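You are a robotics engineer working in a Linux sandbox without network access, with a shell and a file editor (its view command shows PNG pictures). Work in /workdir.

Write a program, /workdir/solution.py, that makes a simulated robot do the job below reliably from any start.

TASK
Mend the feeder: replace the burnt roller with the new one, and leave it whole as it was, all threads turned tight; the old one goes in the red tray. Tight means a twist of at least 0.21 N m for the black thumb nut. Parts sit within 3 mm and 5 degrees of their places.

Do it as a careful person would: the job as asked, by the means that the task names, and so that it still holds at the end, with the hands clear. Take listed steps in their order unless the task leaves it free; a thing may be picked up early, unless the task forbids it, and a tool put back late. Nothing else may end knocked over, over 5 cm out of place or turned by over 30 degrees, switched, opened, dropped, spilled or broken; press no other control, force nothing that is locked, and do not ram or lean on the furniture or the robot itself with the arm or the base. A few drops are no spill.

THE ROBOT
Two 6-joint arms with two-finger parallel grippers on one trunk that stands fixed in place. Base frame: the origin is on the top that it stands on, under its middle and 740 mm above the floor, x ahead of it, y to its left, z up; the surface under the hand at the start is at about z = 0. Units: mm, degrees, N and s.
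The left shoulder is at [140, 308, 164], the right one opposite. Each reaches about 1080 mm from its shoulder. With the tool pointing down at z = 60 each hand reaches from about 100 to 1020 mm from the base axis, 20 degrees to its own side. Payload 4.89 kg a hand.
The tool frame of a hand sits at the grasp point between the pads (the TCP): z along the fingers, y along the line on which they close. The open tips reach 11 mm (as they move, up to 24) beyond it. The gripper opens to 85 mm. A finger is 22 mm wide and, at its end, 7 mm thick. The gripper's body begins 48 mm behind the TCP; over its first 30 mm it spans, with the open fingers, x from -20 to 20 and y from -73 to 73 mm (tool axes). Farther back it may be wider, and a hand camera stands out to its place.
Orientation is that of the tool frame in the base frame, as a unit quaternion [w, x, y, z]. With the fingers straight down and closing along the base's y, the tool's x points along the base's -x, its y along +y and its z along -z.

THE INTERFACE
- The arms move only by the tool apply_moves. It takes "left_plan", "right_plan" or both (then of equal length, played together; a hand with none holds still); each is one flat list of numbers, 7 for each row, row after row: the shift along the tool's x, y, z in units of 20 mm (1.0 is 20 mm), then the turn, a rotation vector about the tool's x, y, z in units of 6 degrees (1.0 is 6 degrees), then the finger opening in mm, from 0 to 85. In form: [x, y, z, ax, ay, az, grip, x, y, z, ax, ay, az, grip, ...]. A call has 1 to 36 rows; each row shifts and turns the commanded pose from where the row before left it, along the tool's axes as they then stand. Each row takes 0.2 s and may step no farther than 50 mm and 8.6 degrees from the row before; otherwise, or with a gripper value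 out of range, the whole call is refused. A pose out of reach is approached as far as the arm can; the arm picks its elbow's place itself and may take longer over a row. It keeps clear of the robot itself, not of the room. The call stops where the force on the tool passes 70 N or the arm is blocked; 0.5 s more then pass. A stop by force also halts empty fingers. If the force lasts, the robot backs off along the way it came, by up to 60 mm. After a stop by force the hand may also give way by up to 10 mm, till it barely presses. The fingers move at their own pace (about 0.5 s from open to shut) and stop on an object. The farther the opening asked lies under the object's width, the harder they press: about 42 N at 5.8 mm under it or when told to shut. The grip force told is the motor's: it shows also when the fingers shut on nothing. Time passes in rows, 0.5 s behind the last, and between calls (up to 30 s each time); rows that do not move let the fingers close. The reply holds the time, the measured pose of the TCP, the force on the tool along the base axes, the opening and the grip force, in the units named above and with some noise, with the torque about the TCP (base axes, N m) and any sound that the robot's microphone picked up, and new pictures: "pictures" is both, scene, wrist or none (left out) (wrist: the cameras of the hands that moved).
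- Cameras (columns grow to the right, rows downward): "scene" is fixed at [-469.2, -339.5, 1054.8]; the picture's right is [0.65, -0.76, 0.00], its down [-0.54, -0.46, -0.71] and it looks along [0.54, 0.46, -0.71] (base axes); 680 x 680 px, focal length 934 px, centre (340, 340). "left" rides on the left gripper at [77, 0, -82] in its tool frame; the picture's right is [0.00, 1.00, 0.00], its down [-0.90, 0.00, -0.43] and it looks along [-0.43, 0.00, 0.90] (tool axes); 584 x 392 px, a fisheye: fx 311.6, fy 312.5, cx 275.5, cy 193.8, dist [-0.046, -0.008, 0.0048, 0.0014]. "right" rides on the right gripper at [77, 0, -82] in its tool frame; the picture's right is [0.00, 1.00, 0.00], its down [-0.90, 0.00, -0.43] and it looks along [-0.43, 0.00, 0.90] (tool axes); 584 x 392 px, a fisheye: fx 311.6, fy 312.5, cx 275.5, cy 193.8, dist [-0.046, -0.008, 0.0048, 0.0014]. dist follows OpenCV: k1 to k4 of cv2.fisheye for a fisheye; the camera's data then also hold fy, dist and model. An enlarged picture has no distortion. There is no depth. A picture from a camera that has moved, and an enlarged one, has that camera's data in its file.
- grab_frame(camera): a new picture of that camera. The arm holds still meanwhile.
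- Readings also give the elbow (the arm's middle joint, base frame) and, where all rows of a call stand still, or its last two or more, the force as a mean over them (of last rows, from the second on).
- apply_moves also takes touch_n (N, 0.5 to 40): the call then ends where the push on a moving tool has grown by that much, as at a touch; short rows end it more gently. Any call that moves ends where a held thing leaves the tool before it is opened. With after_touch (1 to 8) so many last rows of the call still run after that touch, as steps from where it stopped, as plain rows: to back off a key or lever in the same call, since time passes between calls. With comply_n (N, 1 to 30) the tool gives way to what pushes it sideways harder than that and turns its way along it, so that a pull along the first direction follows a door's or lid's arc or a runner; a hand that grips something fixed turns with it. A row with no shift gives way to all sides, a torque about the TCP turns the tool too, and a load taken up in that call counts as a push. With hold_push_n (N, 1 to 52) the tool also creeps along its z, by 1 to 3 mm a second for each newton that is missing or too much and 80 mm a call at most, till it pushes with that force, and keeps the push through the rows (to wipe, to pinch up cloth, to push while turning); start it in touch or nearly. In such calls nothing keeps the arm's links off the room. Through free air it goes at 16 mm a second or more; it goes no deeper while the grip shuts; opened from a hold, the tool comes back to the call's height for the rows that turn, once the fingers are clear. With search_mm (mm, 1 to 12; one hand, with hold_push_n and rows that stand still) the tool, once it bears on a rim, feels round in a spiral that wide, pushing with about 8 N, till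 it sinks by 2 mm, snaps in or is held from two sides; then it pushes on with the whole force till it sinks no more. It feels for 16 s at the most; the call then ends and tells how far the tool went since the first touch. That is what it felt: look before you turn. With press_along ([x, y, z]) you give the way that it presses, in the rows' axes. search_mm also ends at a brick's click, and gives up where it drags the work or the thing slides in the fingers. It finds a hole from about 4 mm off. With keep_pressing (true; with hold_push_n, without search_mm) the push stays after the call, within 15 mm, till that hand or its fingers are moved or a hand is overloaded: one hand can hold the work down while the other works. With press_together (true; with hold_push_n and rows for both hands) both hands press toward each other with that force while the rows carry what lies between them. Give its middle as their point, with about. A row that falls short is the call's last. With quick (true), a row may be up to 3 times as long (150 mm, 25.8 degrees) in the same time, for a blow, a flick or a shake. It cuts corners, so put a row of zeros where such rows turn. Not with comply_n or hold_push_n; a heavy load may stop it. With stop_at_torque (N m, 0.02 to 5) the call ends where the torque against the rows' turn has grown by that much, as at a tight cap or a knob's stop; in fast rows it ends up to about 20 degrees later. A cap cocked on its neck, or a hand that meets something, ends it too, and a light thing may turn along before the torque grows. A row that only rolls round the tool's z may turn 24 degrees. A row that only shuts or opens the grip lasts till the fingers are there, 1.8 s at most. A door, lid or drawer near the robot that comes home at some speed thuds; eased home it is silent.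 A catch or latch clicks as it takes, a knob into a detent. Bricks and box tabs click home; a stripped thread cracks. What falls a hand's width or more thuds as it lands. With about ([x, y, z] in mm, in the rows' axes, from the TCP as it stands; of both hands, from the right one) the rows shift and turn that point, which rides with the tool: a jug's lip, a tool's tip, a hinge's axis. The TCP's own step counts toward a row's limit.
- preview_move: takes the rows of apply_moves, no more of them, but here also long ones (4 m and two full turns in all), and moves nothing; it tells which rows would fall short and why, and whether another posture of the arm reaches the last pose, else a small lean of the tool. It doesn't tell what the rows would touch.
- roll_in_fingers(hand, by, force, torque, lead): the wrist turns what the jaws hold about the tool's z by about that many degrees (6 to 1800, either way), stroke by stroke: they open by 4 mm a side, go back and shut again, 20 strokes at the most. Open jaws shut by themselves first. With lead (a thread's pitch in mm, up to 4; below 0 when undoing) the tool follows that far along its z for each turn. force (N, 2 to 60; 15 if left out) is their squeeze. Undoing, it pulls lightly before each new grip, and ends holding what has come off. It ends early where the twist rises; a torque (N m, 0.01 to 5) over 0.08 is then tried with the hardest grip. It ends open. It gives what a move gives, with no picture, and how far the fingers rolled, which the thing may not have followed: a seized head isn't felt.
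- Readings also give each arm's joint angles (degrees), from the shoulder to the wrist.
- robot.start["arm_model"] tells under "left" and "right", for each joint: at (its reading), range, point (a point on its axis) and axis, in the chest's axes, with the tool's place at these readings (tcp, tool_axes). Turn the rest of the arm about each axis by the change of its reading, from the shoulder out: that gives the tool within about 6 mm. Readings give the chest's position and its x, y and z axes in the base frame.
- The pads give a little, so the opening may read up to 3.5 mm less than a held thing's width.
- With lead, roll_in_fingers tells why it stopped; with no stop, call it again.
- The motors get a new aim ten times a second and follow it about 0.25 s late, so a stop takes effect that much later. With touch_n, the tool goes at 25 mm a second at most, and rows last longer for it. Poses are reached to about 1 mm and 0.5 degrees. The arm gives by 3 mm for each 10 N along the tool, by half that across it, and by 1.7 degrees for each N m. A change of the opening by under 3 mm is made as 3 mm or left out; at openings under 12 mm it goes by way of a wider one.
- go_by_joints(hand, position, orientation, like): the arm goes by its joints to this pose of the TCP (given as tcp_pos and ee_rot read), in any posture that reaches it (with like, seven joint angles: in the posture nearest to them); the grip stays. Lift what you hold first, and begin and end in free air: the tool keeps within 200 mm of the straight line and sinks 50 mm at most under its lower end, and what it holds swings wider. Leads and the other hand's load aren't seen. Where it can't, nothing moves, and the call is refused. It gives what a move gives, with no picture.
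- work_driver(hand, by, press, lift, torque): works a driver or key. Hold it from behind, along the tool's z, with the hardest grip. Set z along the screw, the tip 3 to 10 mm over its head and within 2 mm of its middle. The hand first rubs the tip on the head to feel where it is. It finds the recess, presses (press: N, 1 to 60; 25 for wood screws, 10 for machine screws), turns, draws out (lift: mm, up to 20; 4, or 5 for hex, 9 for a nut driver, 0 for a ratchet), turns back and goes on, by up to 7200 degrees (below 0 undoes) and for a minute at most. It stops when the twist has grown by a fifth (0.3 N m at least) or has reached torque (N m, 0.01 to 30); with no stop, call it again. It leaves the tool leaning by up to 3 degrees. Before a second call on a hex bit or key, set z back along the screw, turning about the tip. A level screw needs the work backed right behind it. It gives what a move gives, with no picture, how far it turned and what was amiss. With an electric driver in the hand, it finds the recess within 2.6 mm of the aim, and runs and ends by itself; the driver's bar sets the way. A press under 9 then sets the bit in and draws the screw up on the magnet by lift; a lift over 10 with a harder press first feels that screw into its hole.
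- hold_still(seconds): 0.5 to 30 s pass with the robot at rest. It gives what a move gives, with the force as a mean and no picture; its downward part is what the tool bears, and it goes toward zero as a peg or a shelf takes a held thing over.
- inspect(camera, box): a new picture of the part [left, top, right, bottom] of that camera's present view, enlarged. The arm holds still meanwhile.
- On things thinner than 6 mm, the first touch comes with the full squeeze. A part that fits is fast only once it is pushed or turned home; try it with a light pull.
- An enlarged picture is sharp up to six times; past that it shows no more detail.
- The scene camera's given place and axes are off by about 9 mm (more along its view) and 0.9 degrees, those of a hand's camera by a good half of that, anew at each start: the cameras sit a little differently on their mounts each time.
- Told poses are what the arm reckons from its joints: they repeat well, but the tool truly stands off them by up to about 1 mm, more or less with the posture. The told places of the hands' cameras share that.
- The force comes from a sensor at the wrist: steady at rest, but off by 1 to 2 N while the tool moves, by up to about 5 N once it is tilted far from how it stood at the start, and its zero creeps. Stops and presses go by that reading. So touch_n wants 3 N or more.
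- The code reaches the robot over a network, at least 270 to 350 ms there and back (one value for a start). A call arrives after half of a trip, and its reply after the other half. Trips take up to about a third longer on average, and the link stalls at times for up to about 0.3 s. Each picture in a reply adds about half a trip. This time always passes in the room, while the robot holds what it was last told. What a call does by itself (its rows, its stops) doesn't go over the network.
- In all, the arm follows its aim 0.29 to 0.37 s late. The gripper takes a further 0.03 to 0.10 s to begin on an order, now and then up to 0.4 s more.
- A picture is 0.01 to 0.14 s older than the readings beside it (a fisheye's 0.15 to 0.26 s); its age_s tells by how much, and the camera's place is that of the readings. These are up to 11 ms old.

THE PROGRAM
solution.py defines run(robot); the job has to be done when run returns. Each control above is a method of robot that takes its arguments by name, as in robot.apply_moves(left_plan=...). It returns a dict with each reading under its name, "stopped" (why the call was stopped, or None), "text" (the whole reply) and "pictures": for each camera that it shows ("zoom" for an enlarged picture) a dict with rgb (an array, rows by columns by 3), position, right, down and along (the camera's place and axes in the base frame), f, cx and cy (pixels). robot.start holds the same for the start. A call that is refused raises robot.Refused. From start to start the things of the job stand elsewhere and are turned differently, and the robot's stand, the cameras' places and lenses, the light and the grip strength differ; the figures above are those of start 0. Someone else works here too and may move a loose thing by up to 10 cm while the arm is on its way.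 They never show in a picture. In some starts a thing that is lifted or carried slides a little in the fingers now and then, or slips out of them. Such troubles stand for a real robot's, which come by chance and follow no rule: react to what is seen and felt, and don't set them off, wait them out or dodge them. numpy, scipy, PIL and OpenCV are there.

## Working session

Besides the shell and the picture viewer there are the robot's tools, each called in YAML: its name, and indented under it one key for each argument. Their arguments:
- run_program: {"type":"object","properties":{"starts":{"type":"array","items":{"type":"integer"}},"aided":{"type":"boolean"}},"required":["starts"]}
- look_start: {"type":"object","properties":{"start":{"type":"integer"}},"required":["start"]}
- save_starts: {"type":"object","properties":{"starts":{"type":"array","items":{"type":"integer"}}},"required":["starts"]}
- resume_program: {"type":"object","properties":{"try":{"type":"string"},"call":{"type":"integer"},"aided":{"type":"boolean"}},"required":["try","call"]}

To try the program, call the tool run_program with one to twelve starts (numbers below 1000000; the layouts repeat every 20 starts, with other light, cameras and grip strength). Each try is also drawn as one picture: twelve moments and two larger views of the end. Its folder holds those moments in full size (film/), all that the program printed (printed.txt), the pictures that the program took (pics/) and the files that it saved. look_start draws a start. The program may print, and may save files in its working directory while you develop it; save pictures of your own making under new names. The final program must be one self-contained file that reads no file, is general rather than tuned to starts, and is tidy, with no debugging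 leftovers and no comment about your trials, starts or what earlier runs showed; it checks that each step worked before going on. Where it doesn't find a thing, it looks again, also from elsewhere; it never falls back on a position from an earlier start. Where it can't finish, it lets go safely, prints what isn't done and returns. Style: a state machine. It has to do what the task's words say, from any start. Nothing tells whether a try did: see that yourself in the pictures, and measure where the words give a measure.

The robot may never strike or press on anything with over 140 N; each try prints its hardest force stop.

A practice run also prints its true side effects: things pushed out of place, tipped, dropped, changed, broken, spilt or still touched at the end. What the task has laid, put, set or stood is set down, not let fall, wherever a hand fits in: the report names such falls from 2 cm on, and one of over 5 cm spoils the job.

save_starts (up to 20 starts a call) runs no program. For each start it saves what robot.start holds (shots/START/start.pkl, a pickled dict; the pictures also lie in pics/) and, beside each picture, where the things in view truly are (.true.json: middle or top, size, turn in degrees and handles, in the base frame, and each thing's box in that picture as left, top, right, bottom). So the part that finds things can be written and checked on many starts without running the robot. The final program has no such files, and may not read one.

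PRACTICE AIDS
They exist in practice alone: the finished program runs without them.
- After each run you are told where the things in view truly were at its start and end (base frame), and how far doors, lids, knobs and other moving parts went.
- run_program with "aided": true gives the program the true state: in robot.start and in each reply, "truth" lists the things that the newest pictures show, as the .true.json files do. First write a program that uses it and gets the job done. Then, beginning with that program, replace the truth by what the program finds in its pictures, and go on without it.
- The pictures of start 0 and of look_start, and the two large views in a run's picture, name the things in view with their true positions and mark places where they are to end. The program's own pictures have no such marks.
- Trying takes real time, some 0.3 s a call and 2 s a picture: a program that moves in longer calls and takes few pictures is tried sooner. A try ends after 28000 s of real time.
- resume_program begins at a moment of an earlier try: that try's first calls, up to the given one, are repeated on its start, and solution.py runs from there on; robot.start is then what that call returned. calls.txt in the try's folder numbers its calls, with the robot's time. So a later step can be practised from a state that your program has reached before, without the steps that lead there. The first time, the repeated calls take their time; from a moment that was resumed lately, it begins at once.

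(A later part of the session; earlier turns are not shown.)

```bash
cd /workdir; cat src/6_job.py | sed -n 440,870p
```

```text
        self.views.append(hand.look())
        self.table.add(self.views[-1])

    def blockers(self, thing, same=None):
        """The solids that may hide some of a thing."""
        solids = self.hand.load.kind.at(self.hand.pose @ self.hand.grip) if self.hand.load else []
        others = [other for other in self.things if other not in (thing, same) and other.pose is not None]
        if thing.place is not Place.FEEDER:
            return solids + [solid for other in others for solid in other.solids()
                             if other.place is Place.TABLE and (thing.place, other) != (Place.TRAY, self.tray)]
        top = thing.pose[2, 3] + (3 if thing is self.guard else thing.kind.height)
        pins = [drum(5, (top, z), (side * u, 0), 12) for side in (-1, 1)
                for u, z in ((STUD, STUD_TOP), (SHAFT, SHAFT_TOP))
                if z > top and not (thing is self.guard and u == SHAFT)]
        return ([apply(self.feeder.pose, pin) for pin in pins]
                + [solid for other in others for solid in other.solids()
                   if other.place is Place.FEEDER and other.pose[2, 3] >= thing.pose[2, 3]
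                   and (other.kind is NUT or other.kind is thing.kind)])

    def confirm(self, thing, doubt):
        """Takes a close look at a thing and corrects its pose; False if it is not there."""
        view = self.hand.zoom(thing.solids(), doubt + 4)
        pose, support = fit_standing(thing.kind, thing.pose, view, self.blockers(thing), doubt)
        if support > 0.5:
            thing.pose = pose
        return support > 0.5

    def is_still_there(self, part):
        view = self.hand.zoom(part.solids(), 6)
        return fit(part.kind, part.pose, [view], (1.5, 1.5, 0, 0, 0, 1), (2.5, 2.5), self.blockers(part))[1] > 0.6

    def sits_on_pins(self, part):
        """Looks whether a part is at its home, or held up a little over it, and corrects its pose."""
        hand, seated = self.hand, Thing(part.kind, Place.FEEDER)
        seated.pose = part.home
        if apart(hand.aim, part.home) > 5 or hand.aim[2, 3] > part.home[2, 3] + 160:
            tools = [grasp_on(part.kind, raised(part.home, 10), yaw) for yaw in (0, 180)]
            hand.go_above(hand.ranked(tools, obstacles=hand.surroundings([self.feeder])))
        view = hand.zoom(seated.solids(), 14)
        doubt = (0.4, 0.4, 4, 0, 0, 10 if part.kind.period else 0)
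        yaws = (0, 15, 30) if part.kind is NUT else (0,)
        seeds = [raised(part.home, z) @ turn(z=yaw) for z in (0, 6) for yaw in yaws]
        pose, support = max((fit(part.kind, seed, [view], doubt, (3, 2, 1.5, 1, 0.7), self.blockers(seated, part))
                             for seed in seeds), key=lambda result: result[1])
        if support > 0.5:
            part.pose = pose
        return support > 0.5

    def spot(self, thing, views):
        """Looks for a thing standing on the table in wide views, and corrects its pose."""
        pose = best_of(match for view in views for match in find(thing.kind, view, self.blockers(thing)))
        if pose is not None:
            if thing.pose is not None and thing.kind.long and abs(wrap(heading(pose) - heading(thing.pose))) > 90:
                pose = pose @ turn(z=180)
            thing.pose = pose
        return pose is not None

    def wide_views(self, near):
        """Pictures from high up: first round a place, if one is given, then all round the feeder."""
        hand, feeder = self.hand, self.feeder.pose
        places = [] if near is None else [shift(*feeder[:3, 1] * v) @ near for v in (0, 120, -120)]
        places += [feeder @ shift(u, v) for u in (0, 250, -250, 480, -480) for v in (-150, 120)]
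        for place in places:
            tools = [shift(*place[:2, 3], 230) @ turn(z=yaw) @ DOWN @ turn(y=tilt)
                     for yaw in range(0, 360, 45) for tilt in (15, -10)]
            if any(hand.travel(hover(tool)) for tool in hand.ranked(tools)[:2]):
                yield hand.look()

    def search(self, thing):
        if not any(self.spot(thing, [view]) for view in self.wide_views(thing.pose)):
            raise Setback(f"the {thing.kind.name} is nowhere to be seen")

    def track_down(self, part):
        """Tries every place where a lost part seems to lie, from ever wider looks."""
        def found_at(guess):
            if any(differences(guess, other)[0] < 12 for other in tried):
                return False
            tried.append(guess)
            return self.examine(part, guess)

        fell, views, tried = levelled(part.pose), [], []
        for view in self.wide_views(fell):
            views.append(view)
            standing = self.spot(part, [view])
            if standing and found_at(part.pose):
                return True
            if len(views) in (3, 5) and any(map(found_at, self.landing_places(part, fell, views))):
                return True
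            if standing and self.hurried:
                part.place = Place.TABLE
                return True
        part.pose = fell
        return bool(views) and not part.kind.long and any(map(found_at, self.rolling_places(part, views)))

    def landing_places(self, part, fell, views):
        """Where a part may have come to lie near its fall, on the table or on the feeder."""
        kind = part.kind
        if kind.long:
            return [at_height(fell, STUD_TOP)]
        grid = block(*[np.arange(-320, 321, 4)] * 2, (0,)) + fell[:3, 3]
        u, v, _ = np.abs(apply(inverse(self.feeder.pose), grid)).T
        ledges = ((125, 55, PLATE_TOP), (108, 24, 90), (46, 24, 112))
        points = np.vstack([grid + (0, 0, (kind.width + kind.height) / 4)]
                           + [grid[(u < a) & (v < b)] + (0, 0, z + kind.height / 2) for a, b, z in ledges])
        odds = 1 / (1 + np.hypot(*(points - fell[:3, 3])[:, :2].T) / np.where(points[:, 2] > 24, 80, 500))
        return itertools.islice(self.likeliest(part, points, odds, views), 4)

    def rolling_places(self, part, views):
        """Where on the whole table a round part may have rolled to."""
        seen = Table()
        for view in self.views + views:
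            seen.add(view)
        cells = seen.cells[seen.room_at(seen.cells) > 0]
        points = (cells[:, None] + block((-2.5, 2.5), (-2.5, 2.5), (part.kind.width / 2,))).reshape(-1, 3)
        return itertools.islice(self.likeliest(part, points, ramp(seen.room_at(points), -30, 30), views), 6)

    def likeliest(self, part, points, odds, views):
        """Those of the points where the views show something like the part, the best first."""
        kind, obstacles = part.kind, self.in_detail(part) + [foot_of(self.hand.side)]
        free = distances(np.pad(points, ((0, 0), (0, 1))), obstacles) > 0.35 * min(kind.width, kind.height)
        points, odds = points[free], odds[free]
        looks = [np.concatenate([stands_out(kind, view, some) for some in np.array_split(points, 8)])
                 for view in views]
        score = odds * np.sort(looks, axis=0)[-2:].mean(0)
        while score.max() > 0.02:
            best = points[score.argmax()]
            yield shift(*best) @ inverse(kind.middle)
            score[np.linalg.norm(points - best, axis=1) < kind.width] = 0

    def in_detail(self, part):
        """What stands round a stray part, with the feeder piece by piece."""
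        feeder = self.feeder.pose
        pins = [(side * u, radius, top) for side in (-1, 1)
                for u, radius, top in ((STUD, 8, 78), (STUD, 4, STUD_TOP), (SHAFT, 5, SHAFT_TOP))]
        pins += [(u, radius, top) for u in (-SHAFT, SHAFT) for radius, top in ((21.5, 66), (12, 78))
                 if self.old.home is None or apart(feeder @ shift(u), self.old.home) > SHAFT]
        mounted = [thing for thing in self.things if thing.place is Place.FEEDER and thing.pose is not None]
        return (self.hand.surroundings([self.feeder, part]) + obstacles_of(self.feeder)[:1]
                + [rod(*apply(feeder, [(u, 0, 0), (u, 0, top)]), radius) for u, radius, top in pins]
                + [obstacle for thing in mounted for obstacle in obstacles_of(thing)])

    def examine(self, part, guess):
        """Looks closely from two sides at how a part lies; False if it is not there."""
        hand, kind = self.hand, part.kind
        if 70 < apart(guess, base_of(hand.other.side)) < 220:
            self.rest(hand.other, guess)
        obstacles = self.in_detail(part)
        middle, views = (guess @ kind.middle)[:3, 3], []
        for tilt in (0, -20, 35, -35, 50):
            tools = [shift(*middle) @ turn(z=yaw) @ DOWN @ turn(y=tilt) @ shift(z=-150) for yaw in range(0, 360, 30)]
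            for tool in hand.ranked(tools):
                eye = hand.camera.moved(tool).pose[:3, 3]
                if (len(views) < 2 and all(np.linalg.norm(eye - view.pose[:3, 3]) > 120 for view in views)
                        and distances(beads(eye, middle, kind.width / 3, 20)[:-2], obstacles).min() > 0
                        and hand.travel(tool)):
                    views.append(hand.zoom([middle + kind.length / 2 * block((-1, 1), (-1, 1), (0,))], 16))
        pose, support = fit_fallen(kind, guess, views) if len(views) == 2 else (None, 0)
        if support > 0.5:
            standing = lean_of(pose) < 22 and abs((pose @ kind.middle)[2, 3] - kind.height / 2) < 3.5
            part.place, part.pose = (Place.TABLE, levelled(pose)) if standing else (Place.AWKWARD, pose)
        return support > 0.5

    def has_slid(self):
        """Looks whether the load still sits in the fingers as it was taken."""
        hand, kind = self.hand, self.hand.load.kind
        held = hand.pose @ hand.grip
        doubt = (4, 0.5, 4, 0.5, 6, 10 if kind is NUT else 0.5)
        pose, support = fit(kind, held, [hand.zoom(kind.at(held), 6)], doubt, (5, 3, 1.5, 1, 0.7))
        step = step_between(held, pose)
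        return support < 0.4 or np.hypot(step[0], step[2]) > 2.4 or abs(step[4]) > 3.5

    # Taking things

    def grasps(self, part):
        """The clear ways to take a part, by tilt; a long one is always taken the same way round."""
        hand, kind = self.hand, part.kind
        mounted = part.place is Place.FEEDER
        yaws = range(0, 360, 180 if mounted or kind.long else kind.period or 15)
        if kind.long and not mounted:
            yaws = [0]
        for tilt in [0] if mounted else part.tilts or (0, -10, 10, -20, 20, -30, 30, -40):
            yield from hand.ranked([grasp_on(kind, part.pose, yaw, tilt) for yaw in yaws], kind.opening,
                                   hand.surroundings([part, self.feeder] if mounted else [part]))[:3]

    def odd_grasps(self, part):
        """The clear ways to take a part that lies anyhow; first those that can set it upright."""
        kind, lean, obstacles = part.kind, math.radians(lean_of(part.pose)), self.in_detail(part)
        depth = (kind.height * abs(math.cos(lean)) + kind.width * math.sin(lean)) / 2
        middle, axis = part.pose @ kind.middle, heading(part.pose @ turn(y=90))
        if kind.long or math.sin(lean) < 0.35:
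            holds = [(middle @ shift(along), heading(middle) + np.arange(0, 360, kind.period or 30), kind.width)
                     for along in {GUARD: (0, -35, 35), BAR: (0, -35, 35, -70, 70)}.get(kind, (0,))]
        else:
            holds = [(middle, (axis, axis + 180), kind.width)]
            if math.sin(lean) > 0.95:
                holds += [(shift(*apply(turn(z=axis), (0, aside, 0))) @ middle, (axis - 90, axis + 90), kind.height)
                          for aside in kind.width * np.array([0, -0.2, 0.2])]
        choices = []
        for rank, (spot, yaws, width) in enumerate(holds):
            foot = shift(*spot[:3, 3]) @ shift(z=-depth)
            for tilt in range(-40, 51, 10):
                tools = [grasp_on(kind, foot, yaw, tilt, depth / 2) for yaw in yaws]
                for tool in self.hand.ranked(tools, width + TIGHT_FIT, obstacles)[:4]:
                    if (rest := resting_pose(kind, inverse(tool) @ facing(part, tool))) is not None:
                        choices.append((3 * lean_of(rest) + abs(tilt) + 10 * rank, tool))
        return [tool for _, tool in sorted(choices, key=lambda choice: choice[0])]

    def shove(self, part):
        """Slides a long part out along its length with the shut fingers; False if there is no room."""
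        hand, obstacles, corners = self.hand, self.in_detail(part), np.vstack(part.kind.solids)
        behind = shift(corners[corners[:, 2] > 6, 0].min() - 28, 0, tip_reach(0) + 5.5)
        ways = [levelled(part.pose) @ turn(z=yaw) for yaw in (0, 180)]
        hand.set_opening(0)
        for way in sorted(ways, key=lambda way: -apart(way @ shift(1), self.feeder.pose)):
            push = shift(*way[:3, 0] * 140)
            tools = [way @ behind @ turn(z=yaw) @ DOWN @ turn(y=tilt) for yaw in range(0, 360, 90) for tilt in (0, -12)]
            tools = [tool for tool in hand.ranked(tools, obstacles=obstacles)
                     if all(hand.clearance(pose, obstacles) > 0 for pose in line(tool, push @ tool))]
            swept = np.vstack([carried(pose, load_balls(part.kind)) for pose in line(way, push @ way)])
            if distances(swept, obstacles).min() > -4 and (tool := hand.go_above(tools, 130)) is not None:
                self.go_down_on(tool, 0)
                hand.move(push @ tool, 5, touch_n=12)
                part.pose = push @ part.pose
                return True
        return False

    def make_room(self, part):
        """Puts in a step that moves a parked part out of this one's way; none is moved twice."""
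        balls = carried(part.pose, load_balls(part.kind))
        for other in self.movable:
            if other.place is Place.TABLE and distances(balls, obstacles_of(other)).min() < 35:
                self.movable.remove(other)
                self.steps.insert(0, (other, Place.TABLE))
                other.place = part.place = Place.AWKWARD
                return

    def reach_for(self, part):
        """Hovers over a part, following it if it has been moved, and returns the pose to take it in."""
        hand = self.hand
        hand.set_opening(part.kind.opening)
        for _ in range(5):
            grasp = hand.go_above(self.grasps(part))
            if grasp is None:
                if part.place is not Place.FEEDER:
                    part.place = Place.AWKWARD if self.examine(part, part.pose) else Place.LOST
                raise Setback(f"the {part.kind.name} cannot be taken in the usual way")
            part.pose = before = part.pose @ turn(z=heading(grasp) - heading(part.pose))
            if self.confirm(part, 2.5 if part.place is Place.FEEDER else 12):
                grasp = part.pose @ inverse(before) @ grasp
                if apart(before, part.pose) < 6 and posture(hand.side, grasp):
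                    return grasp
            elif part.place is Place.FEEDER:
                raise Setback(f"the {part.kind.name} is not on the feeder")
            else:
                break
        part.place = Place.LOST
        raise Setback(f"the {part.kind.name} is not where it was seen")

    def go_down_on(self, grasp, opening):
        hand = self.hand
        approach = line(hand.aim, hover(grasp, 75), 15)
        hand.play(approach, [opening] * len(approach))
        if hand.play(line(hand.aim, hover(grasp, 20), 5) + line(hover(grasp, 20), grasp, 5), touch_n=8):
            raise Setback("the fingers met something on the way down")

    def close_on(self, part, tolerance=2.5):
        hand = self.hand
        hand.set_opening(0)
        if abs(hand.gap - part.kind.across(inverse(hand.pose) @ part.pose)) > tolerance:
            raise Setback(f"the fingers closed to {hand.gap} mm, not on the {part.kind.name}")

    def take_up(self, part, grip):
        """Lifts the part in the fingers clear of what it stood on."""
        hand, mounted = self.hand, part.place is Place.FEEDER
        hand.load, hand.grip, part.place, part.fast = part, grip, Place.HAND, False
        if not mounted:
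            hand.play(line(hand.aim, raised(hand.aim, 20), 7) + line(raised(hand.aim, 20), hover(hand.aim, 60), 14))
        elif hand.move(raised(hand.aim, OVER_FEEDER - (hand.aim @ grip)[2, 3]), 4, touch_n=40):
            hand.let_go(part.kind.opening)
            part.place, part.pose = Place.FEEDER, part.home
            raise Setback(f"the {part.kind.name} sticks")

    # Putting things down

    def bare_places(self, kind):
        """Places on the table with room for a part, the handiest first."""
        hand, places, costs = self.hand, [], []
        spots = self.table.cells[::2, ::2].reshape(-1, 3)
        reach = np.linalg.norm(spots - base_of(hand.side)[:3, 3], axis=1)
        past_trunk = np.linalg.norm(np.linspace(spots, self.feeder.pose[:3, 3], 12), axis=2).min(0)
        usable = (reach > 270) & (reach < 720) & (past_trunk > 150) & (self.table.room_at(spots) > 40)
        spots, cramped = spots[usable], np.maximum(0, 360 - reach[usable])
        way = np.linalg.norm(spots - self.feeder.pose[:3, 3], axis=1)
        for yaw in heading(self.feeder.pose) + np.arange(0, 180, 30 if kind.long else 180):
            balls = carried(turn(z=yaw), load_balls(kind)) + np.pad(spots, ((0, 0), (0, 1)))[:, None]
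            room = distances(balls.reshape(-1, 4), hand.surroundings()).reshape(balls.shape[:2])
            room = np.minimum(room, self.table.room_at(balls) - kind.width / 2).min(1)
            places += [(spot, yaw) for spot in spots[room > 35]]
            costs += list((way + cramped - 2 * np.minimum(room, 70))[room > 35])
        tried = []
        for index in np.argsort(costs):
            spot, yaw = places[index]
            if all(np.linalg.norm(spot - other) > 35 for other in tried):
                tried.append(spot)
                yield shift(*spot) @ turn(z=yaw)

    def looks_bare(self, place, kind):
        """Checks from above that nothing has come to lie where a part is to go."""
        hand = self.hand
        shown, green = self.table.read(hand.look(), [apply(hand.pose @ hand.grip, 1.15 * s) for s in kind.solids])
        local = np.abs(apply(inverse(place), self.table.cells))
        shown &= (local[..., 0] < kind.length / 2 + 15) & (local[..., 1] < kind.width / 2 + 15)
        return (shown & ~green).sum() < 4 + 0.1 * shown.sum()

    def ways_into_tray(self, grip):
        for offsets in (((0, 0),), [(x, y) for x in (-18, 18) for y in (-8, 8)],
                        [(x, y) for x in (-33, 33) for y in (-16, 0, 16)]):
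            yield from self.hand.ranked([self.tray.pose @ shift(x, y, TRAY_FLOOR) @ turn(z=yaw) @ inverse(grip)
                                         for x, y in offsets for yaw in range(0, 360, 15)], OLD_ROLLER.opening)[:4]

    def set_down(self, tool, place):
        """Lowers the load until it stands, lets go and checks that it has stayed there."""
        hand, part = self.hand, self.hand.load
        stood = tool @ hand.grip
        touched = (hand.play(line(hand.aim, hover(tool, 20), 5) + line(hover(tool, 20), raised(tool, 6), 3), touch_n=6)
                   or hand.move(raised(tool, -6), 1, touch_n=4))
        if not touched or (hand.pose[2, 3] - tool[2, 3] > 26 and not self.hurried):
            raise Setback(f"the {part.kind.name} found no footing")
        hand.let_go(part.kind.opening)
        part.place, part.pose = place, raised(levelled(stood), TRAY_FLOOR if place is Place.TRAY else 0)
        clear = hover(tool, max(20, hand.aim[2, 3] - tool[2, 3]))
        hand.play(line(hand.aim, clear, 8) + line(clear, hover(tool), 20))
        if lean_of(stood) > 5 or not self.confirm(part, 12):
            part.place = Place.LOST

    def thread_on(self, part, seat):
        """Feels a part onto its pins, trying a little to each side wherever it sticks."""
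        hand = self.hand
        top = STUD_TOP if part.kind.long or part.kind is NUT else SHAFT_TOP
        slack = 11.0 if part.kind is NUT else 6.5    # a nut rests on its thread, a cap on its bead

        def goes_on():
            hand.move(at_height(hand.aim, seat[2, 3] - 4), 2, touch_n=7)
            return hand.pose[2, 3] - seat[2, 3] < slack

        hand.move(raised(seat, top - part.home[2, 3] + 3), 5, touch_n=8)
        offsets = [(radius * math.cos(a), radius * math.sin(a))
                   for radius in (1.2, 2.4) for a in np.arange(6) * np.pi / 3 + radius]
        for offset in offsets if part.kind.long else offsets[6::2]:
            if goes_on():
                return
            if not part.kind.long:
                hand.feel_in()
                if goes_on():
                    return
            hand.move(at_height(shift(*offset) @ seat, hand.pose[2, 3] + 2.5), 2)
        raise Setback(f"the {part.kind.name} does not go onto its pins")

    def leave(self, part):
        """Lets go of a part on the feeder and rises; unless it is seen to stay there, feels for it."""
        hand, grasp = self.hand, self.hand.aim
        opening = NUT_OPENING if part.kind is NUT else part.kind.opening
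        hand.let_go(opening)
        part.place, part.pose = Place.LOST, part.home
        hand.move(hover(grasp), 15)
        if not self.sits_on_pins(part):
            self.go_down_on(grasp, opening)
            self.close_on(part)
            hand.set_opening(opening)
            hand.move(hover(grasp), 15)
        part.place, part.pose = Place.FEEDER, at_height(part.pose, part.home[2, 3])

    # Turning nuts

    def go_above_nut(self, nut, sense, height=90.0):
        """Hovers at the start of the longest clear stroke (1 tightens) and returns its angle."""
        hand = self.hand
        obstacles, grasp = hand.surroundings([self.feeder]), grasp_on(NUT, nut.home)
        rolls = np.arange(-165, 166, 7.5)
        room = np.array([min(hand.clearance(upright_tool(hand.side, raised(grasp, z), roll), obstacles, NUT_OPENING)
                             for z in (0, 20, 50, 90)) for roll in rolls])
        for span in (315, 270, 225, 180, 135, 90, 45):
            least = np.lib.stride_tricks.sliding_window_view(np.minimum(room, 20), round(span / 7.5) + 1).min(1)
            first = int(np.argmax(least - 0.01 * np.abs(rolls[:len(least)] + span / 2)))
            tool = upright_tool(hand.side, grasp, rolls[first] + (span if sense < 0 else 0))
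            if least[first] > 0 and hand.travel(raised(tool, height), [tool, *helix(tool, sense * span)]):
                self.stroke = span
                return span
        raise Setback("there is no room to turn the thumb nut")

    def grip_anew(self, pose, angle):
        """Opens on a nut, rolls back and closes again."""
        back = helix(pose, angle)
        self.hand.play([pose] * 4 + back + back[-1:] * 3,
                       [0] * 3 + [NUT_OPENING] * (len(back) + 3) + [0])
        if abs(self.hand.gap - NUT.width) > 2.5:
            raise Setback("the thumb nut is no longer between the fingers")

    def turn_tight(self, room):
        """Turns on in small steps until the twist is enough or the room is used up; returns the angle."""
        hand, turned = self.hand, 0.0
        while (missing := TIGHT - (hand.twist - self.free_twist)) >= 0 and turned < min(room, 90) - 1:
            angle = min(np.clip(missing / 0.035, 2.5, 8), room - turned)
            hand.play(helix(hand.aim, angle, 0, 3))
            turned += angle
        return turned


def best_of(matches, least=0.35):
    score, pose = max(matches, key=lambda match: match[0], default=(0, None))
    return pose if score > least else None


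def facing(part, tool):
    """The part's pose; a round one is spun on its axis so that its y lies square to the fingers."""
    if part.kind.long:
        return part.pose
    square = turn() if by_its_ends(inverse(tool) @ part.pose) else turn(z=90)
    return part.pose @ turn(z=heading(inverse(part.pose) @ tool @ square) + 90)


def run(robot):
    Job(robot).run()
```

```bash
cd /workdir; cat src/2_parts.py src/4_room.py src/5_hand.py
```

```text
# ---------------------------------------------------------------- the things

class Kind:
    """The look of a thing, as convex solids in a frame that sits in the middle of its foot.

    period is the turn after which it looks the same (0 if it is round), tips the height over
    its foot at which the finger tips hold it, and holes the rims that show in its top or foot.
    A drab thing is told from its background by contrast as much as by colour.
    """

    def __init__(self, name, colour, solids, period=0, tips=2.0, holes=(), drab=0.0, either_way_up=False):
        self.name, self.colour, self.solids, self.period = name, colour, solids, period
        self.tips, self.holes, self.drab, self.either_way_up = tips, holes, drab, either_way_up
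        self.length, self.width, self.height = np.ptp(np.vstack(solids), axis=0)
        self.long = period == 180
        self.opening = self.width + 16
        self.middle = shift(z=self.height / 2)

    def at(self, pose):
        return [apply(pose, solid) for solid in self.solids]

    def across(self, grip):
        """How wide it is between the fingers, given its pose in the tool's frame."""
        return self.height if by_its_ends(grip) else self.width


def by_its_ends(grip):
    return abs(grip[1, 2]) > 0.7


STUD, STUD_TOP = 92.0, 106.0      # the feeder's studs: how far from its middle, and how high
SHAFT, SHAFT_TOP = 22.25, 98.0    # the rollers' shafts
PLATE_TOP, TRAY_FLOOR = 18.0, 4.0
PITCH = 1.25
TIGHT = 0.30                      # N m; well over what is asked, well under what the thread bears

NUT = Kind("thumb nut", "black",
           [drum(13.6, (4, 18), sides=24)]
           + [drum(4.5, (4, 18), (10.5 * math.cos(a), 10.5 * math.sin(a)), 24)
              for a in (np.arange(8) + 0.5) * np.pi / 4]
           + [drum(7.3, (0, 4), sides=16)], period=45, tips=3.3, drab=0.3,
           holes=[drum(4.2, (18,)), drum(4.2, (0,)), drum(7.3, (0,))])
GUARD = Kind("guard", "orange",
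             [block((side * 43, side * 108), (-22, 22), (0, 3)) for side in (-1, 1)]
             + [block((side * 43, side * 46), (-22, 22), (0, 24)) for side in (-1, 1)]
             + [block((-46, 46), (-22, 22), (21, 24))], period=180, tips=8.0,
             holes=[drum(4.5, (3,), (u, 0)) for u in (-STUD, STUD)])
CAP = Kind("cap", "blue", [np.vstack([drum(11, (0, 10)), drum(10.5, (14,))])], drab=0.3,
           holes=[drum(5, (0,))])
BAR = Kind("bridge bar", "grey", [block((-108, 108), (-17, 17), (0, 10))], period=180, tips=2.5, drab=0.4,
           holes=[drum(r, (10,), (side * u, 0)) for r, u in ((4.5, STUD), (5.5, SHAFT)) for side in (-1, 1)])
COLLAR = Kind("collar", "brass", [drum(12, (0, 12))], drab=0.3, either_way_up=True)
OLD_ROLLER, NEW_ROLLER = (
    Kind(name, colour, [drum(21.5, (0.5, 47.5)), drum(5, (0, 48), sides=8)], tips=26.0,
         holes=[drum(11, (48,)), drum(11, (0,))], drab=drab, either_way_up=True)
    for name, colour, drab in (("burnt roller", "brown", 0.5), ("new roller", "tan", 0.0)))
TRAY = Kind("red tray", "red",
            [np.vstack([drum(radius, (z,), (x, y), 16) for radius, z in ((10, 0), (13.5, 33))
                        for x in (-52, 52) for y in (-38, 38)])], period=180)
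FEEDER = Kind("feeder", "grey", [block((-125, 125), (-55, 55), (0, PLATE_TOP)),
                                 block((-108, 108), (-23, 23), (PLATE_TOP, 112))], period=180)
LEAFLET = Kind("leaflet", "white",
               [np.vstack([block((-210, 210), (-96.5, 96.5), (0,)), block((-210, 210), (40,), (265,))])],
               period=360)
WALL = Kind("wall", "white", [block((-2000, 2000), (0, 200), (-700, 2000))], period=360)


class Place(Enum):
    FEEDER = "on the feeder"
    TABLE = "on the table"
    TRAY = "in the red tray"
    HAND = "in the hand"
    AWKWARD = "lying awkwardly"
    LOST = "somewhere else"
    ROOM = "part of the room"


class Thing:
    """One thing: where it was last seen, and its home on the feeder if it has one."""

    def __init__(self, kind, place=Place.TABLE):
        self.kind, self.place = kind, place
        self.pose = self.home = None
        self.fast = False
        self.tilts = None    # the tilts of the tool that it has to be taken with, if not just any

    def solids(self):
        return self.kind.at(self.pose)


# ----------------------------------------------------------------- clearance
# The moving hand is a set of balls (x, y, z, radius); what it must not meet are Obstacles.

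Obstacle = namedtuple("Obstacle", "back half round")
Posture = namedtuple("Posture", "swing roll span housing upper_arm forearm wrist")

ROLL_LIMIT = 168.0
UPPER_ARM, FOREARM = 425.0, 392.2
TIGHTEST_FOLD = 153.0    # the wrist comes no nearer to the shoulder than this


def crate(pose, xs, ys, zs, is_round=False):
    low, high = np.array([xs, ys, zs], float).T
    return Obstacle(inverse(pose @ shift(*(low + high) / 2)), (high - low) / 2, is_round)


def rod(a, b, radius):
    along = np.subtract(b, a, dtype=float)
    pose = shift(*a) @ turn(z=math.degrees(math.atan2(along[1], along[0])))
    pose = pose @ turn(y=math.degrees(math.atan2(math.hypot(*along[:2]), along[2])))
    return crate(pose, (-radius, radius), (-radius, radius), (0, np.linalg.norm(along)), True)


TRUNK = [rod((0, 0, 0), (0, 0, 78), 56), crate(np.eye(4), (-100, 76), (-32, 32), (70, 100)),
         rod((0, 0, 100), (-100, 0, 620), 22), rod((-100, 0, 620), (-100, 0, 1100), 28)]


def obstacles_of(thing):
    kind, pose = thing.kind, thing.pose
    if kind is TRAY:
        return ([crate(pose, xs, (-50, 50), (0, 35)) for xs in ((-65, -60), (60, 65))]
                + [crate(pose, (-65, 65), ys, (0, 35)) for ys in ((-50, -45), (45, 50))])
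    if kind is LEAFLET:
        return [crate(pose @ shift(y=-105) @ turn(x=-27), (-225, 225), (0, 200), (-10, 310))]
    solids = kind.solids if kind in (FEEDER, GUARD) else [np.vstack(kind.solids)]
    return [crate(pose, *zip(solid.min(0), solid.max(0)), is_round=kind.period < 180) for solid in solids]


def distances(balls, obstacles):
    """For each ball, the distance from its surface to the nearest obstacle."""
    back, half, is_round = (np.array(column) for column in zip(*obstacles))
    local = np.abs(balls[:, :3] @ back[:, :3, :3].transpose(0, 2, 1) + back[:, None, :3, 3])
    local[is_round, :, :2] = np.linalg.norm(local[is_round, :, :2], axis=2, keepdims=True) * [1, 0]
    over = local - half[:, None]
    return (np.linalg.norm(np.maximum(over, 0), axis=2) + np.minimum(over.max(2), 0)).min(0) - balls[:, 3]


def carried(pose, balls):
    return np.c_[apply(pose, balls[:, :3]), balls[:, 3]]


def beads(a, b, radius, count):
    return np.c_[np.linspace(a, b, count), np.full(count, radius)]


def hand_balls(gap):
    """The gripper with its camera, in the tool's frame; all but the finger tips with some margin."""
    tip = tip_reach(gap)
    balls = [(82, 0, -94, 26), (55, 0, -112, 18), (-50, 0, -102, 30), (0, 0, -105, 45),
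             (0, 0, -140, 46), (0, 0, -175, 48), (0, 0, -210, 48)]
    for side in (-1, 1):
        balls += [(x, side * (gap / 2 + 4), tip - z, 4.5) for x in (-7, 7) for z in (4.5, 14, 26)]
        balls += [(0, side * (gap / 2 + 8), tip - z, 8) for z in (13, 26)]
        balls += [(0, side * (gap / 2 + 16), tip - 50, 19), (0, side * 18, -70, 24),
                  (0, side * 50, -66, 24), (0, side * 48, -90, 24)]
    return np.array(balls, float)


def height_over_table(balls):
    return (balls[:, 2] - balls[:, 3]).min()


def load_balls(kind):
    radius = kind.width / 2
    end = kind.length / 2 - radius
    return np.vstack([beads((-end, 0, z), (end, 0, z), radius + 2, 9 if kind.long else 1)
                      for z in (0.35 * kind.height, 0.65 * kind.height)])


def base_of(side):
    return shift(60, 420 * side)


def swing_to(side, wrist):
    """The heading of the arm on this side (1 left, -1 right) when its wrist is at that point."""
    x, y = wrist[:2] - base_of(side)[:2, 3]
    return math.atan2(y, x) + side * math.asin(min(1.0, 133.5 / math.hypot(x, y)))


def upright_tool(side, place, roll):
    """The tool pointing down at a place, with the arm's last joint at this angle."""
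    return shift(*place[:3, 3]) @ turn(z=math.degrees(swing_to(side, place[:3, 3])) + 180 - roll) @ DOWN


def posture(side, tool):
    """How the arm stands for a pose of its tool; None if it cannot reach it."""
    shoulder, axis = apply(base_of(side), (0, 0, 164)), tool[:3, 2]
    wrist = tool[:3, 3] - 242 * axis
    if math.hypot(*(wrist - shoulder)[:2]) < 150:
        return None
    swing = swing_to(side, wrist)
    ahead = np.array([math.cos(swing), math.sin(swing), 0])
    inward = side * np.array([ahead[1], -ahead[0], 0])
    back = side * np.cross(axis, inward)
    back /= np.linalg.norm(back)
    knuckle = wrist + 99.7 * back
    out, up = (knuckle - shoulder) @ ahead, (knuckle - shoulder)[2]
    span = math.hypot(out, up)
    roll = math.degrees(math.atan2(np.cross(back, tool[:3, 0]) @ axis, back @ tool[:3, 0]))
    if not 122 < span < UPPER_ARM + FOREARM - 15 or abs(swing) > 2.9 or abs(roll) > ROLL_LIMIT + 4:
        return None
    rise = math.atan2(up, out) + math.acos((UPPER_ARM ** 2 + span ** 2 - FOREARM ** 2) / (2 * UPPER_ARM * span))
    elbow = shoulder + UPPER_ARM * (math.cos(rise) * ahead + [0, 0, math.sin(rise)])
    return Posture(math.degrees(swing), roll, span, (shoulder - 60 * inward, shoulder + 205 * inward),
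                   (shoulder + 138 * inward, elbow + 138 * inward),
                   (elbow + 7 * inward, knuckle - 126.5 * inward), (knuckle, wrist))


def foot_of(side):
    return rod(*apply(base_of(side), [(0, 0, 0), (0, 0, 110)]), 76)


def own_obstacles(side, stance):
    """The parts of an arm that its own hand could meet."""
    return [foot_of(side), rod(*stance.housing, 72), rod(*stance.upper_arm, 68)]


def arm_balls(stance):
    return np.vstack([beads(*stance.upper_arm, 62, 6)[1:], beads(*stance.forearm, 55, 6),
                      beads(stance.forearm[1], stance.wrist[0], 55, 3), beads(*stance.wrist, 55, 2)])


def sweep(side, start, goal, bulge):
    """Poses that swing round the arm's base, rather than cut across it, and unwind the wrist."""
    def polar(pose):
        stance, local = posture(side, pose), inverse(base_of(side)) @ pose
        azimuth = stance.swing + wrap(math.degrees(math.atan2(local[1, 3], local[0, 3])) - stance.swing)
        local = turn(z=-azimuth) @ local
        lean = np.cross((0, 0, -1), local[:3, 2])
        lean *= (180 - lean_of(local)) / (np.linalg.norm(lean) + 1e-9)
        yaw = heading(turn(*-lean) @ local)
        return np.array([azimuth, local[0, 3], local[2, 3], *lean[:2],
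                         180 - stance.roll + wrap(yaw - 180 + stance.roll)])

    def poses(count):
        for share in np.arange(1, count + 1) / count:
            azimuth, radius, z, lean_x, lean_y, yaw = first + share * (last - first)
            radius += bulge * math.sin(share * math.pi)
            yield base_of(side) @ turn(z=azimuth) @ shift(radius, 0, z) @ turn(lean_x, lean_y) @ turn(z=yaw) @ DOWN

    first, last = polar(start), polar(goal)
    fine = [start, *poses(24)]
    widest = np.max([differences(a, b) for a, b in zip(fine, fine[1:])], axis=0)
    return list(poses(max(1, math.ceil(24 * max(widest / (30, 7.8))))))


# ------------------------------------------------------------------ the hand

class Setback(Exception):
    """A step did not go as meant; the job may still be saved."""


class Hand:
    """One arm with its gripper and camera.

    Rows are steps from the commanded pose, which no reading tells. So aim keeps track of it by
    dead reckoning, and a Kalman filter, with doubt as its covariance, trims it by the readings.
    """

    SCATTER = np.diag(np.repeat([0.45, 0.25], 3) ** 2)    # of the tool about the commanded pose

    def __init__(self, robot, name, things):
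        self.robot, self.name, self.things = robot, name, things
        self.side = 1 if name == "left" else -1
        self.other = None
        self.load, self.grip = None, None    # the thing held, and its pose in the tool's frame
        self.barred = []                     # poses at which the arm has met something unseen
        self.lens = Lens()
        self.read(robot.start)
        self.aim, self.doubt, self.opening = self.pose, self.SCATTER, min(self.gap, 85.0)
        self.camera = View(robot.start["pictures"][name], self.lens, self.pose)

    def read(self, reply):
        w, x, y, z = reply[f"{self.name}_ee_rot"]
        self.pose = shift(*reply[f"{self.name}_tcp_pos"])
        self.pose[:3, :3] = Rotation.from_quat([x, y, z, w]).as_matrix()
        self.force = np.array(reply.get(f"{self.name}_mean force") or reply[f"{self.name}_force"], float)
        self.twist = reply[f"{self.name}_torque"][2]
        self.gap = reply[f"{self.name}_finger_gap"]

    def has_lost_load(self):
        return self.load is not None and self.gap < self.load.kind.across(self.grip) - 4

    # Moving

    def plan(self, poses, openings):
        """The rows that lead through the poses, rounded as the robot rounds them, and their true path."""
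        path, rows = [self.aim], []
        for pose, opening in zip(poses, openings):
            step = step_between(path[-1], pose)
            if abs(step[5]) > 8.5:
                step[[0, 1, 3, 4]] = 0
            step = np.append(step[:3].round(1), step[3:].round(2))
            rows += [*step / (20, 20, 20, 6, 6, 6), opening]
            path.append(nudged(path[-1], step))
        return {f"{self.name}_plan": [float(value) for value in rows]}, path

    def advance(self, aim):
        change = inverse(aim) @ self.aim
        spin, lever = change[:3, :3], np.radians(change[:3, 3])
        carry = np.block([[spin, np.cross(lever, spin.T).T], [0 * spin, spin]])
        self.aim, self.doubt = aim, carry @ self.doubt @ carry.T + 0.02 * self.SCATTER

    def trim(self):
        gain = self.doubt @ inverse(self.doubt + self.SCATTER)
        self.aim = nudged(self.aim, gain @ step_between(self.aim, self.pose))
        self.doubt = self.doubt - gain @ self.doubt

    def play(self, poses, openings=None, **limits):
        """Goes through the poses, one to a row; tells whether a touch or a twist ended it early."""
        openings = openings or [self.opening] * len(poses)
        for first in range(0, len(poses), 36):
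            rows, path = self.plan(poses[first:first + 36], openings[first:])
            reply = self.robot.apply_moves(**rows, **limits)
            self.read(reply)
            stopped, self.opening = reply["stopped"], openings[first:first + 36][-1]
            if stopped:
                legs = [(a, step_between(a, b)) for a, b in zip(path, path[1:])]
                reached, step = min(((nudged(a, step * share), step) for a, step in legs
                                     for share in np.linspace(0, 1, 12)),
                                    key=lambda place: differences(place[0], self.pose).sum())
                self.advance(reached)
                self.doubt = self.doubt + np.outer(step, step) / (step @ step + 1e-6)
            else:
                self.advance(path[-1])
            astray = differences(self.aim, self.pose).max() > 7 + 3 * math.sqrt(self.doubt.trace())
            if astray or "measured" in (stopped or ""):
                self.aim, self.doubt = self.pose, self.SCATTER
            if self.has_lost_load():
                raise Setback(f"the {self.load.kind.name} slipped out of the fingers")
            if astray or (stopped and not limits):
                raise Setback(f"the {self.name} arm did not get there: {stopped or 'it fell short'}")
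            if stopped:
                return True
        return False

    def move(self, goal, stride=20.0, **limits):
        return self.play(line(self.aim, goal, stride), **limits)

    def feel_in(self):
        """Presses lightly and feels round in a spiral until the load sinks onto its pin."""
        rows, _ = self.plan([self.aim] * 3, [self.opening] * 3)
        self.read(self.robot.apply_moves(**rows, hold_push_n=8, search_mm=4))
        self.aim, self.doubt = self.pose, 4 * self.SCATTER

    def set_opening(self, opening):
        self.play([self.aim], [min(opening, 85.0)])

    def let_go(self, opening):
        self.load = None
        self.set_opening(opening)

    # Keeping clear

    def surroundings(self, skip=()):
        """Everything but this arm, its load, and the things in skip."""
        obstacles = list(TRUNK)
        for thing in self.things:
            stands_alone = thing.place not in (Place.FEEDER, Place.HAND, Place.LOST)
            if stands_alone and thing.pose is not None and thing not in skip:
                obstacles += obstacles_of(thing)
        stance = posture(self.other.side, self.other.aim)
        if stance:
            obstacles += own_obstacles(self.other.side, stance)
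            obstacles += [rod(*stance.forearm, 65), rod(stance.forearm[1], stance.wrist[0], 65),
                          rod(*apply(self.other.aim, [(0, 0, 25), (0, 0, -300)]), 110)]
        return obstacles

    def clearance(self, tool, obstacles, gap=None):
        """How much room the arm, the hand and its load have in this pose; below 0 they have none."""
        stance = posture(self.side, tool)
        balls = carried(tool, hand_balls(gap or self.gap))
        if (stance is None or height_over_table(balls) < 0
                or any(differences(tool, pose).max() < 25 for pose in self.barred)):
            return -math.inf
        if self.load:
            balls = np.vstack([balls, carried(tool @ self.grip, load_balls(self.load.kind))])
        return min(distances(balls, obstacles + own_obstacles(self.side, stance)).min(),
                   distances(arm_balls(stance), obstacles).min(), stance.span - TIGHTEST_FOLD)

    def can_reach(self, poses):
        """Asks the robot, which knows its own body best."""
        poses = poses[::-math.ceil(len(poses) / 36)][::-1]
        reply = self.robot.preview_move(**self.plan(poses, [self.opening] * len(poses))[0])
        return "every row is in reach" in reply["text"]

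    def routes(self, goal):
        """Ways to a pose that keep clear of everything, the lowest first."""
        obstacles = self.surroundings()
        margin = np.clip(min(self.clearance(pose, obstacles) for pose in (self.aim, goal)) - 3, -8, 10)

        def clear(poses):
            return all(self.clearance(pose, obstacles) >= margin for pose in poses)

        for height in (0, 150, 190, 250, 320, 400):
            up, over = (at_height(pose, max(height, pose[2, 3])) for pose in (self.aim, goal))
            rise, fall = line(self.aim, up), line(over, goal)
            if not clear([over, *rise, *fall]):
                return
            for bulge in (0, 70, -70, 150, -150) if height > 150 else (0,):
                if clear(across := sweep(self.side, up, over, bulge)):
                    yield rise + across + fall

    def travel(self, goal, beyond=()):
        """Goes to a pose from which those beyond can be reached; False if there is no way."""
        for poses in itertools.islice(self.routes(goal), 3):
            if self.can_reach(poses + list(beyond)):
                trail = [self.aim, *poses]
                try:
                    self.play(poses + poses[-1:] * 2)
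                except Setback:
                    if not self.has_lost_load():
                        self.back_off(trail)
                    raise
                self.trim()
                return True
        return False

    def back_off(self, trail):
        """Returns a few rows along the way it came, and shuns the place where it was stopped."""
        self.barred.append(self.aim)
        reached = int(np.argmin([differences(pose, self.aim).sum() for pose in trail]))
        way = [self.aim, *trail[max(0, reached - 4):max(1, reached)][::-1]]
        self.play([pose for a, b in zip(way, way[1:]) for pose in line(a, b)])

    def ranked(self, tools, gap=None, obstacles=None):
        """Those of the poses that are clear, also from above, the roomiest and nearest first."""
        obstacles, now, merits = obstacles or self.surroundings(), posture(self.side, self.aim), []
        for tool in tools:
            room = min(self.clearance(pose, obstacles, gap) for pose in (tool, hover(tool, 45), hover(tool)))
            if room > 0 and abs(roll := posture(self.side, tool).roll) < ROLL_LIMIT - 8:
                merits.append((min(room, 20) - 0.04 * abs(roll - (now.roll if now else 0)), tool))
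        return [tool for _, tool in sorted(merits, key=lambda merit: -merit[0])]

    def go_above(self, tools, height=90.0):
        """Hovers over the first of the poses that is well within reach, and returns it; else None."""
        for tool in itertools.islice(tools, 30):
            if self.travel(hover(tool, height), [*line(hover(tool, height), tool), raised(tool, -7)]):
                return tool
        return None

    # Looking

    def look(self):
        picture = self.robot.grab_frame(camera=self.name)["pictures"][self.name]
        return View(picture, self.lens, self.pose, self.gap)

    def zoom(self, solids, margin=12.0):
        """An enlarged picture of the part of the present view that holds these solids."""
        camera, points = self.camera.moved(self.pose), np.vstack(solids)
        pixels = camera.pixels(points)
        low, high = pixels.min(0), pixels.max(0)
        half = np.clip((high - low).max() / 2 + margin * camera.scale(points.mean(0)), 35, 190)
        middle = np.clip((low + high) / 2, half, np.array([camera.width, camera.height]) - half)
        box = [int(value) for value in (*(middle - half), *(middle + half))]
        picture = self.robot.inspect(camera=self.name, box=box)["pictures"]["zoom"]
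        view = View(picture, self.lens, self.pose, self.gap)
        view.shrink(min(1.0, 5 / view.scale(points.mean(0))))
        return view


def hover(tool, height=90.0):
    """The pose from which the tool comes in: along its axis, and straight down at the last."""
    return raised(tool, min(height, 20)) @ shift(z=min(0, 20 - height))
```

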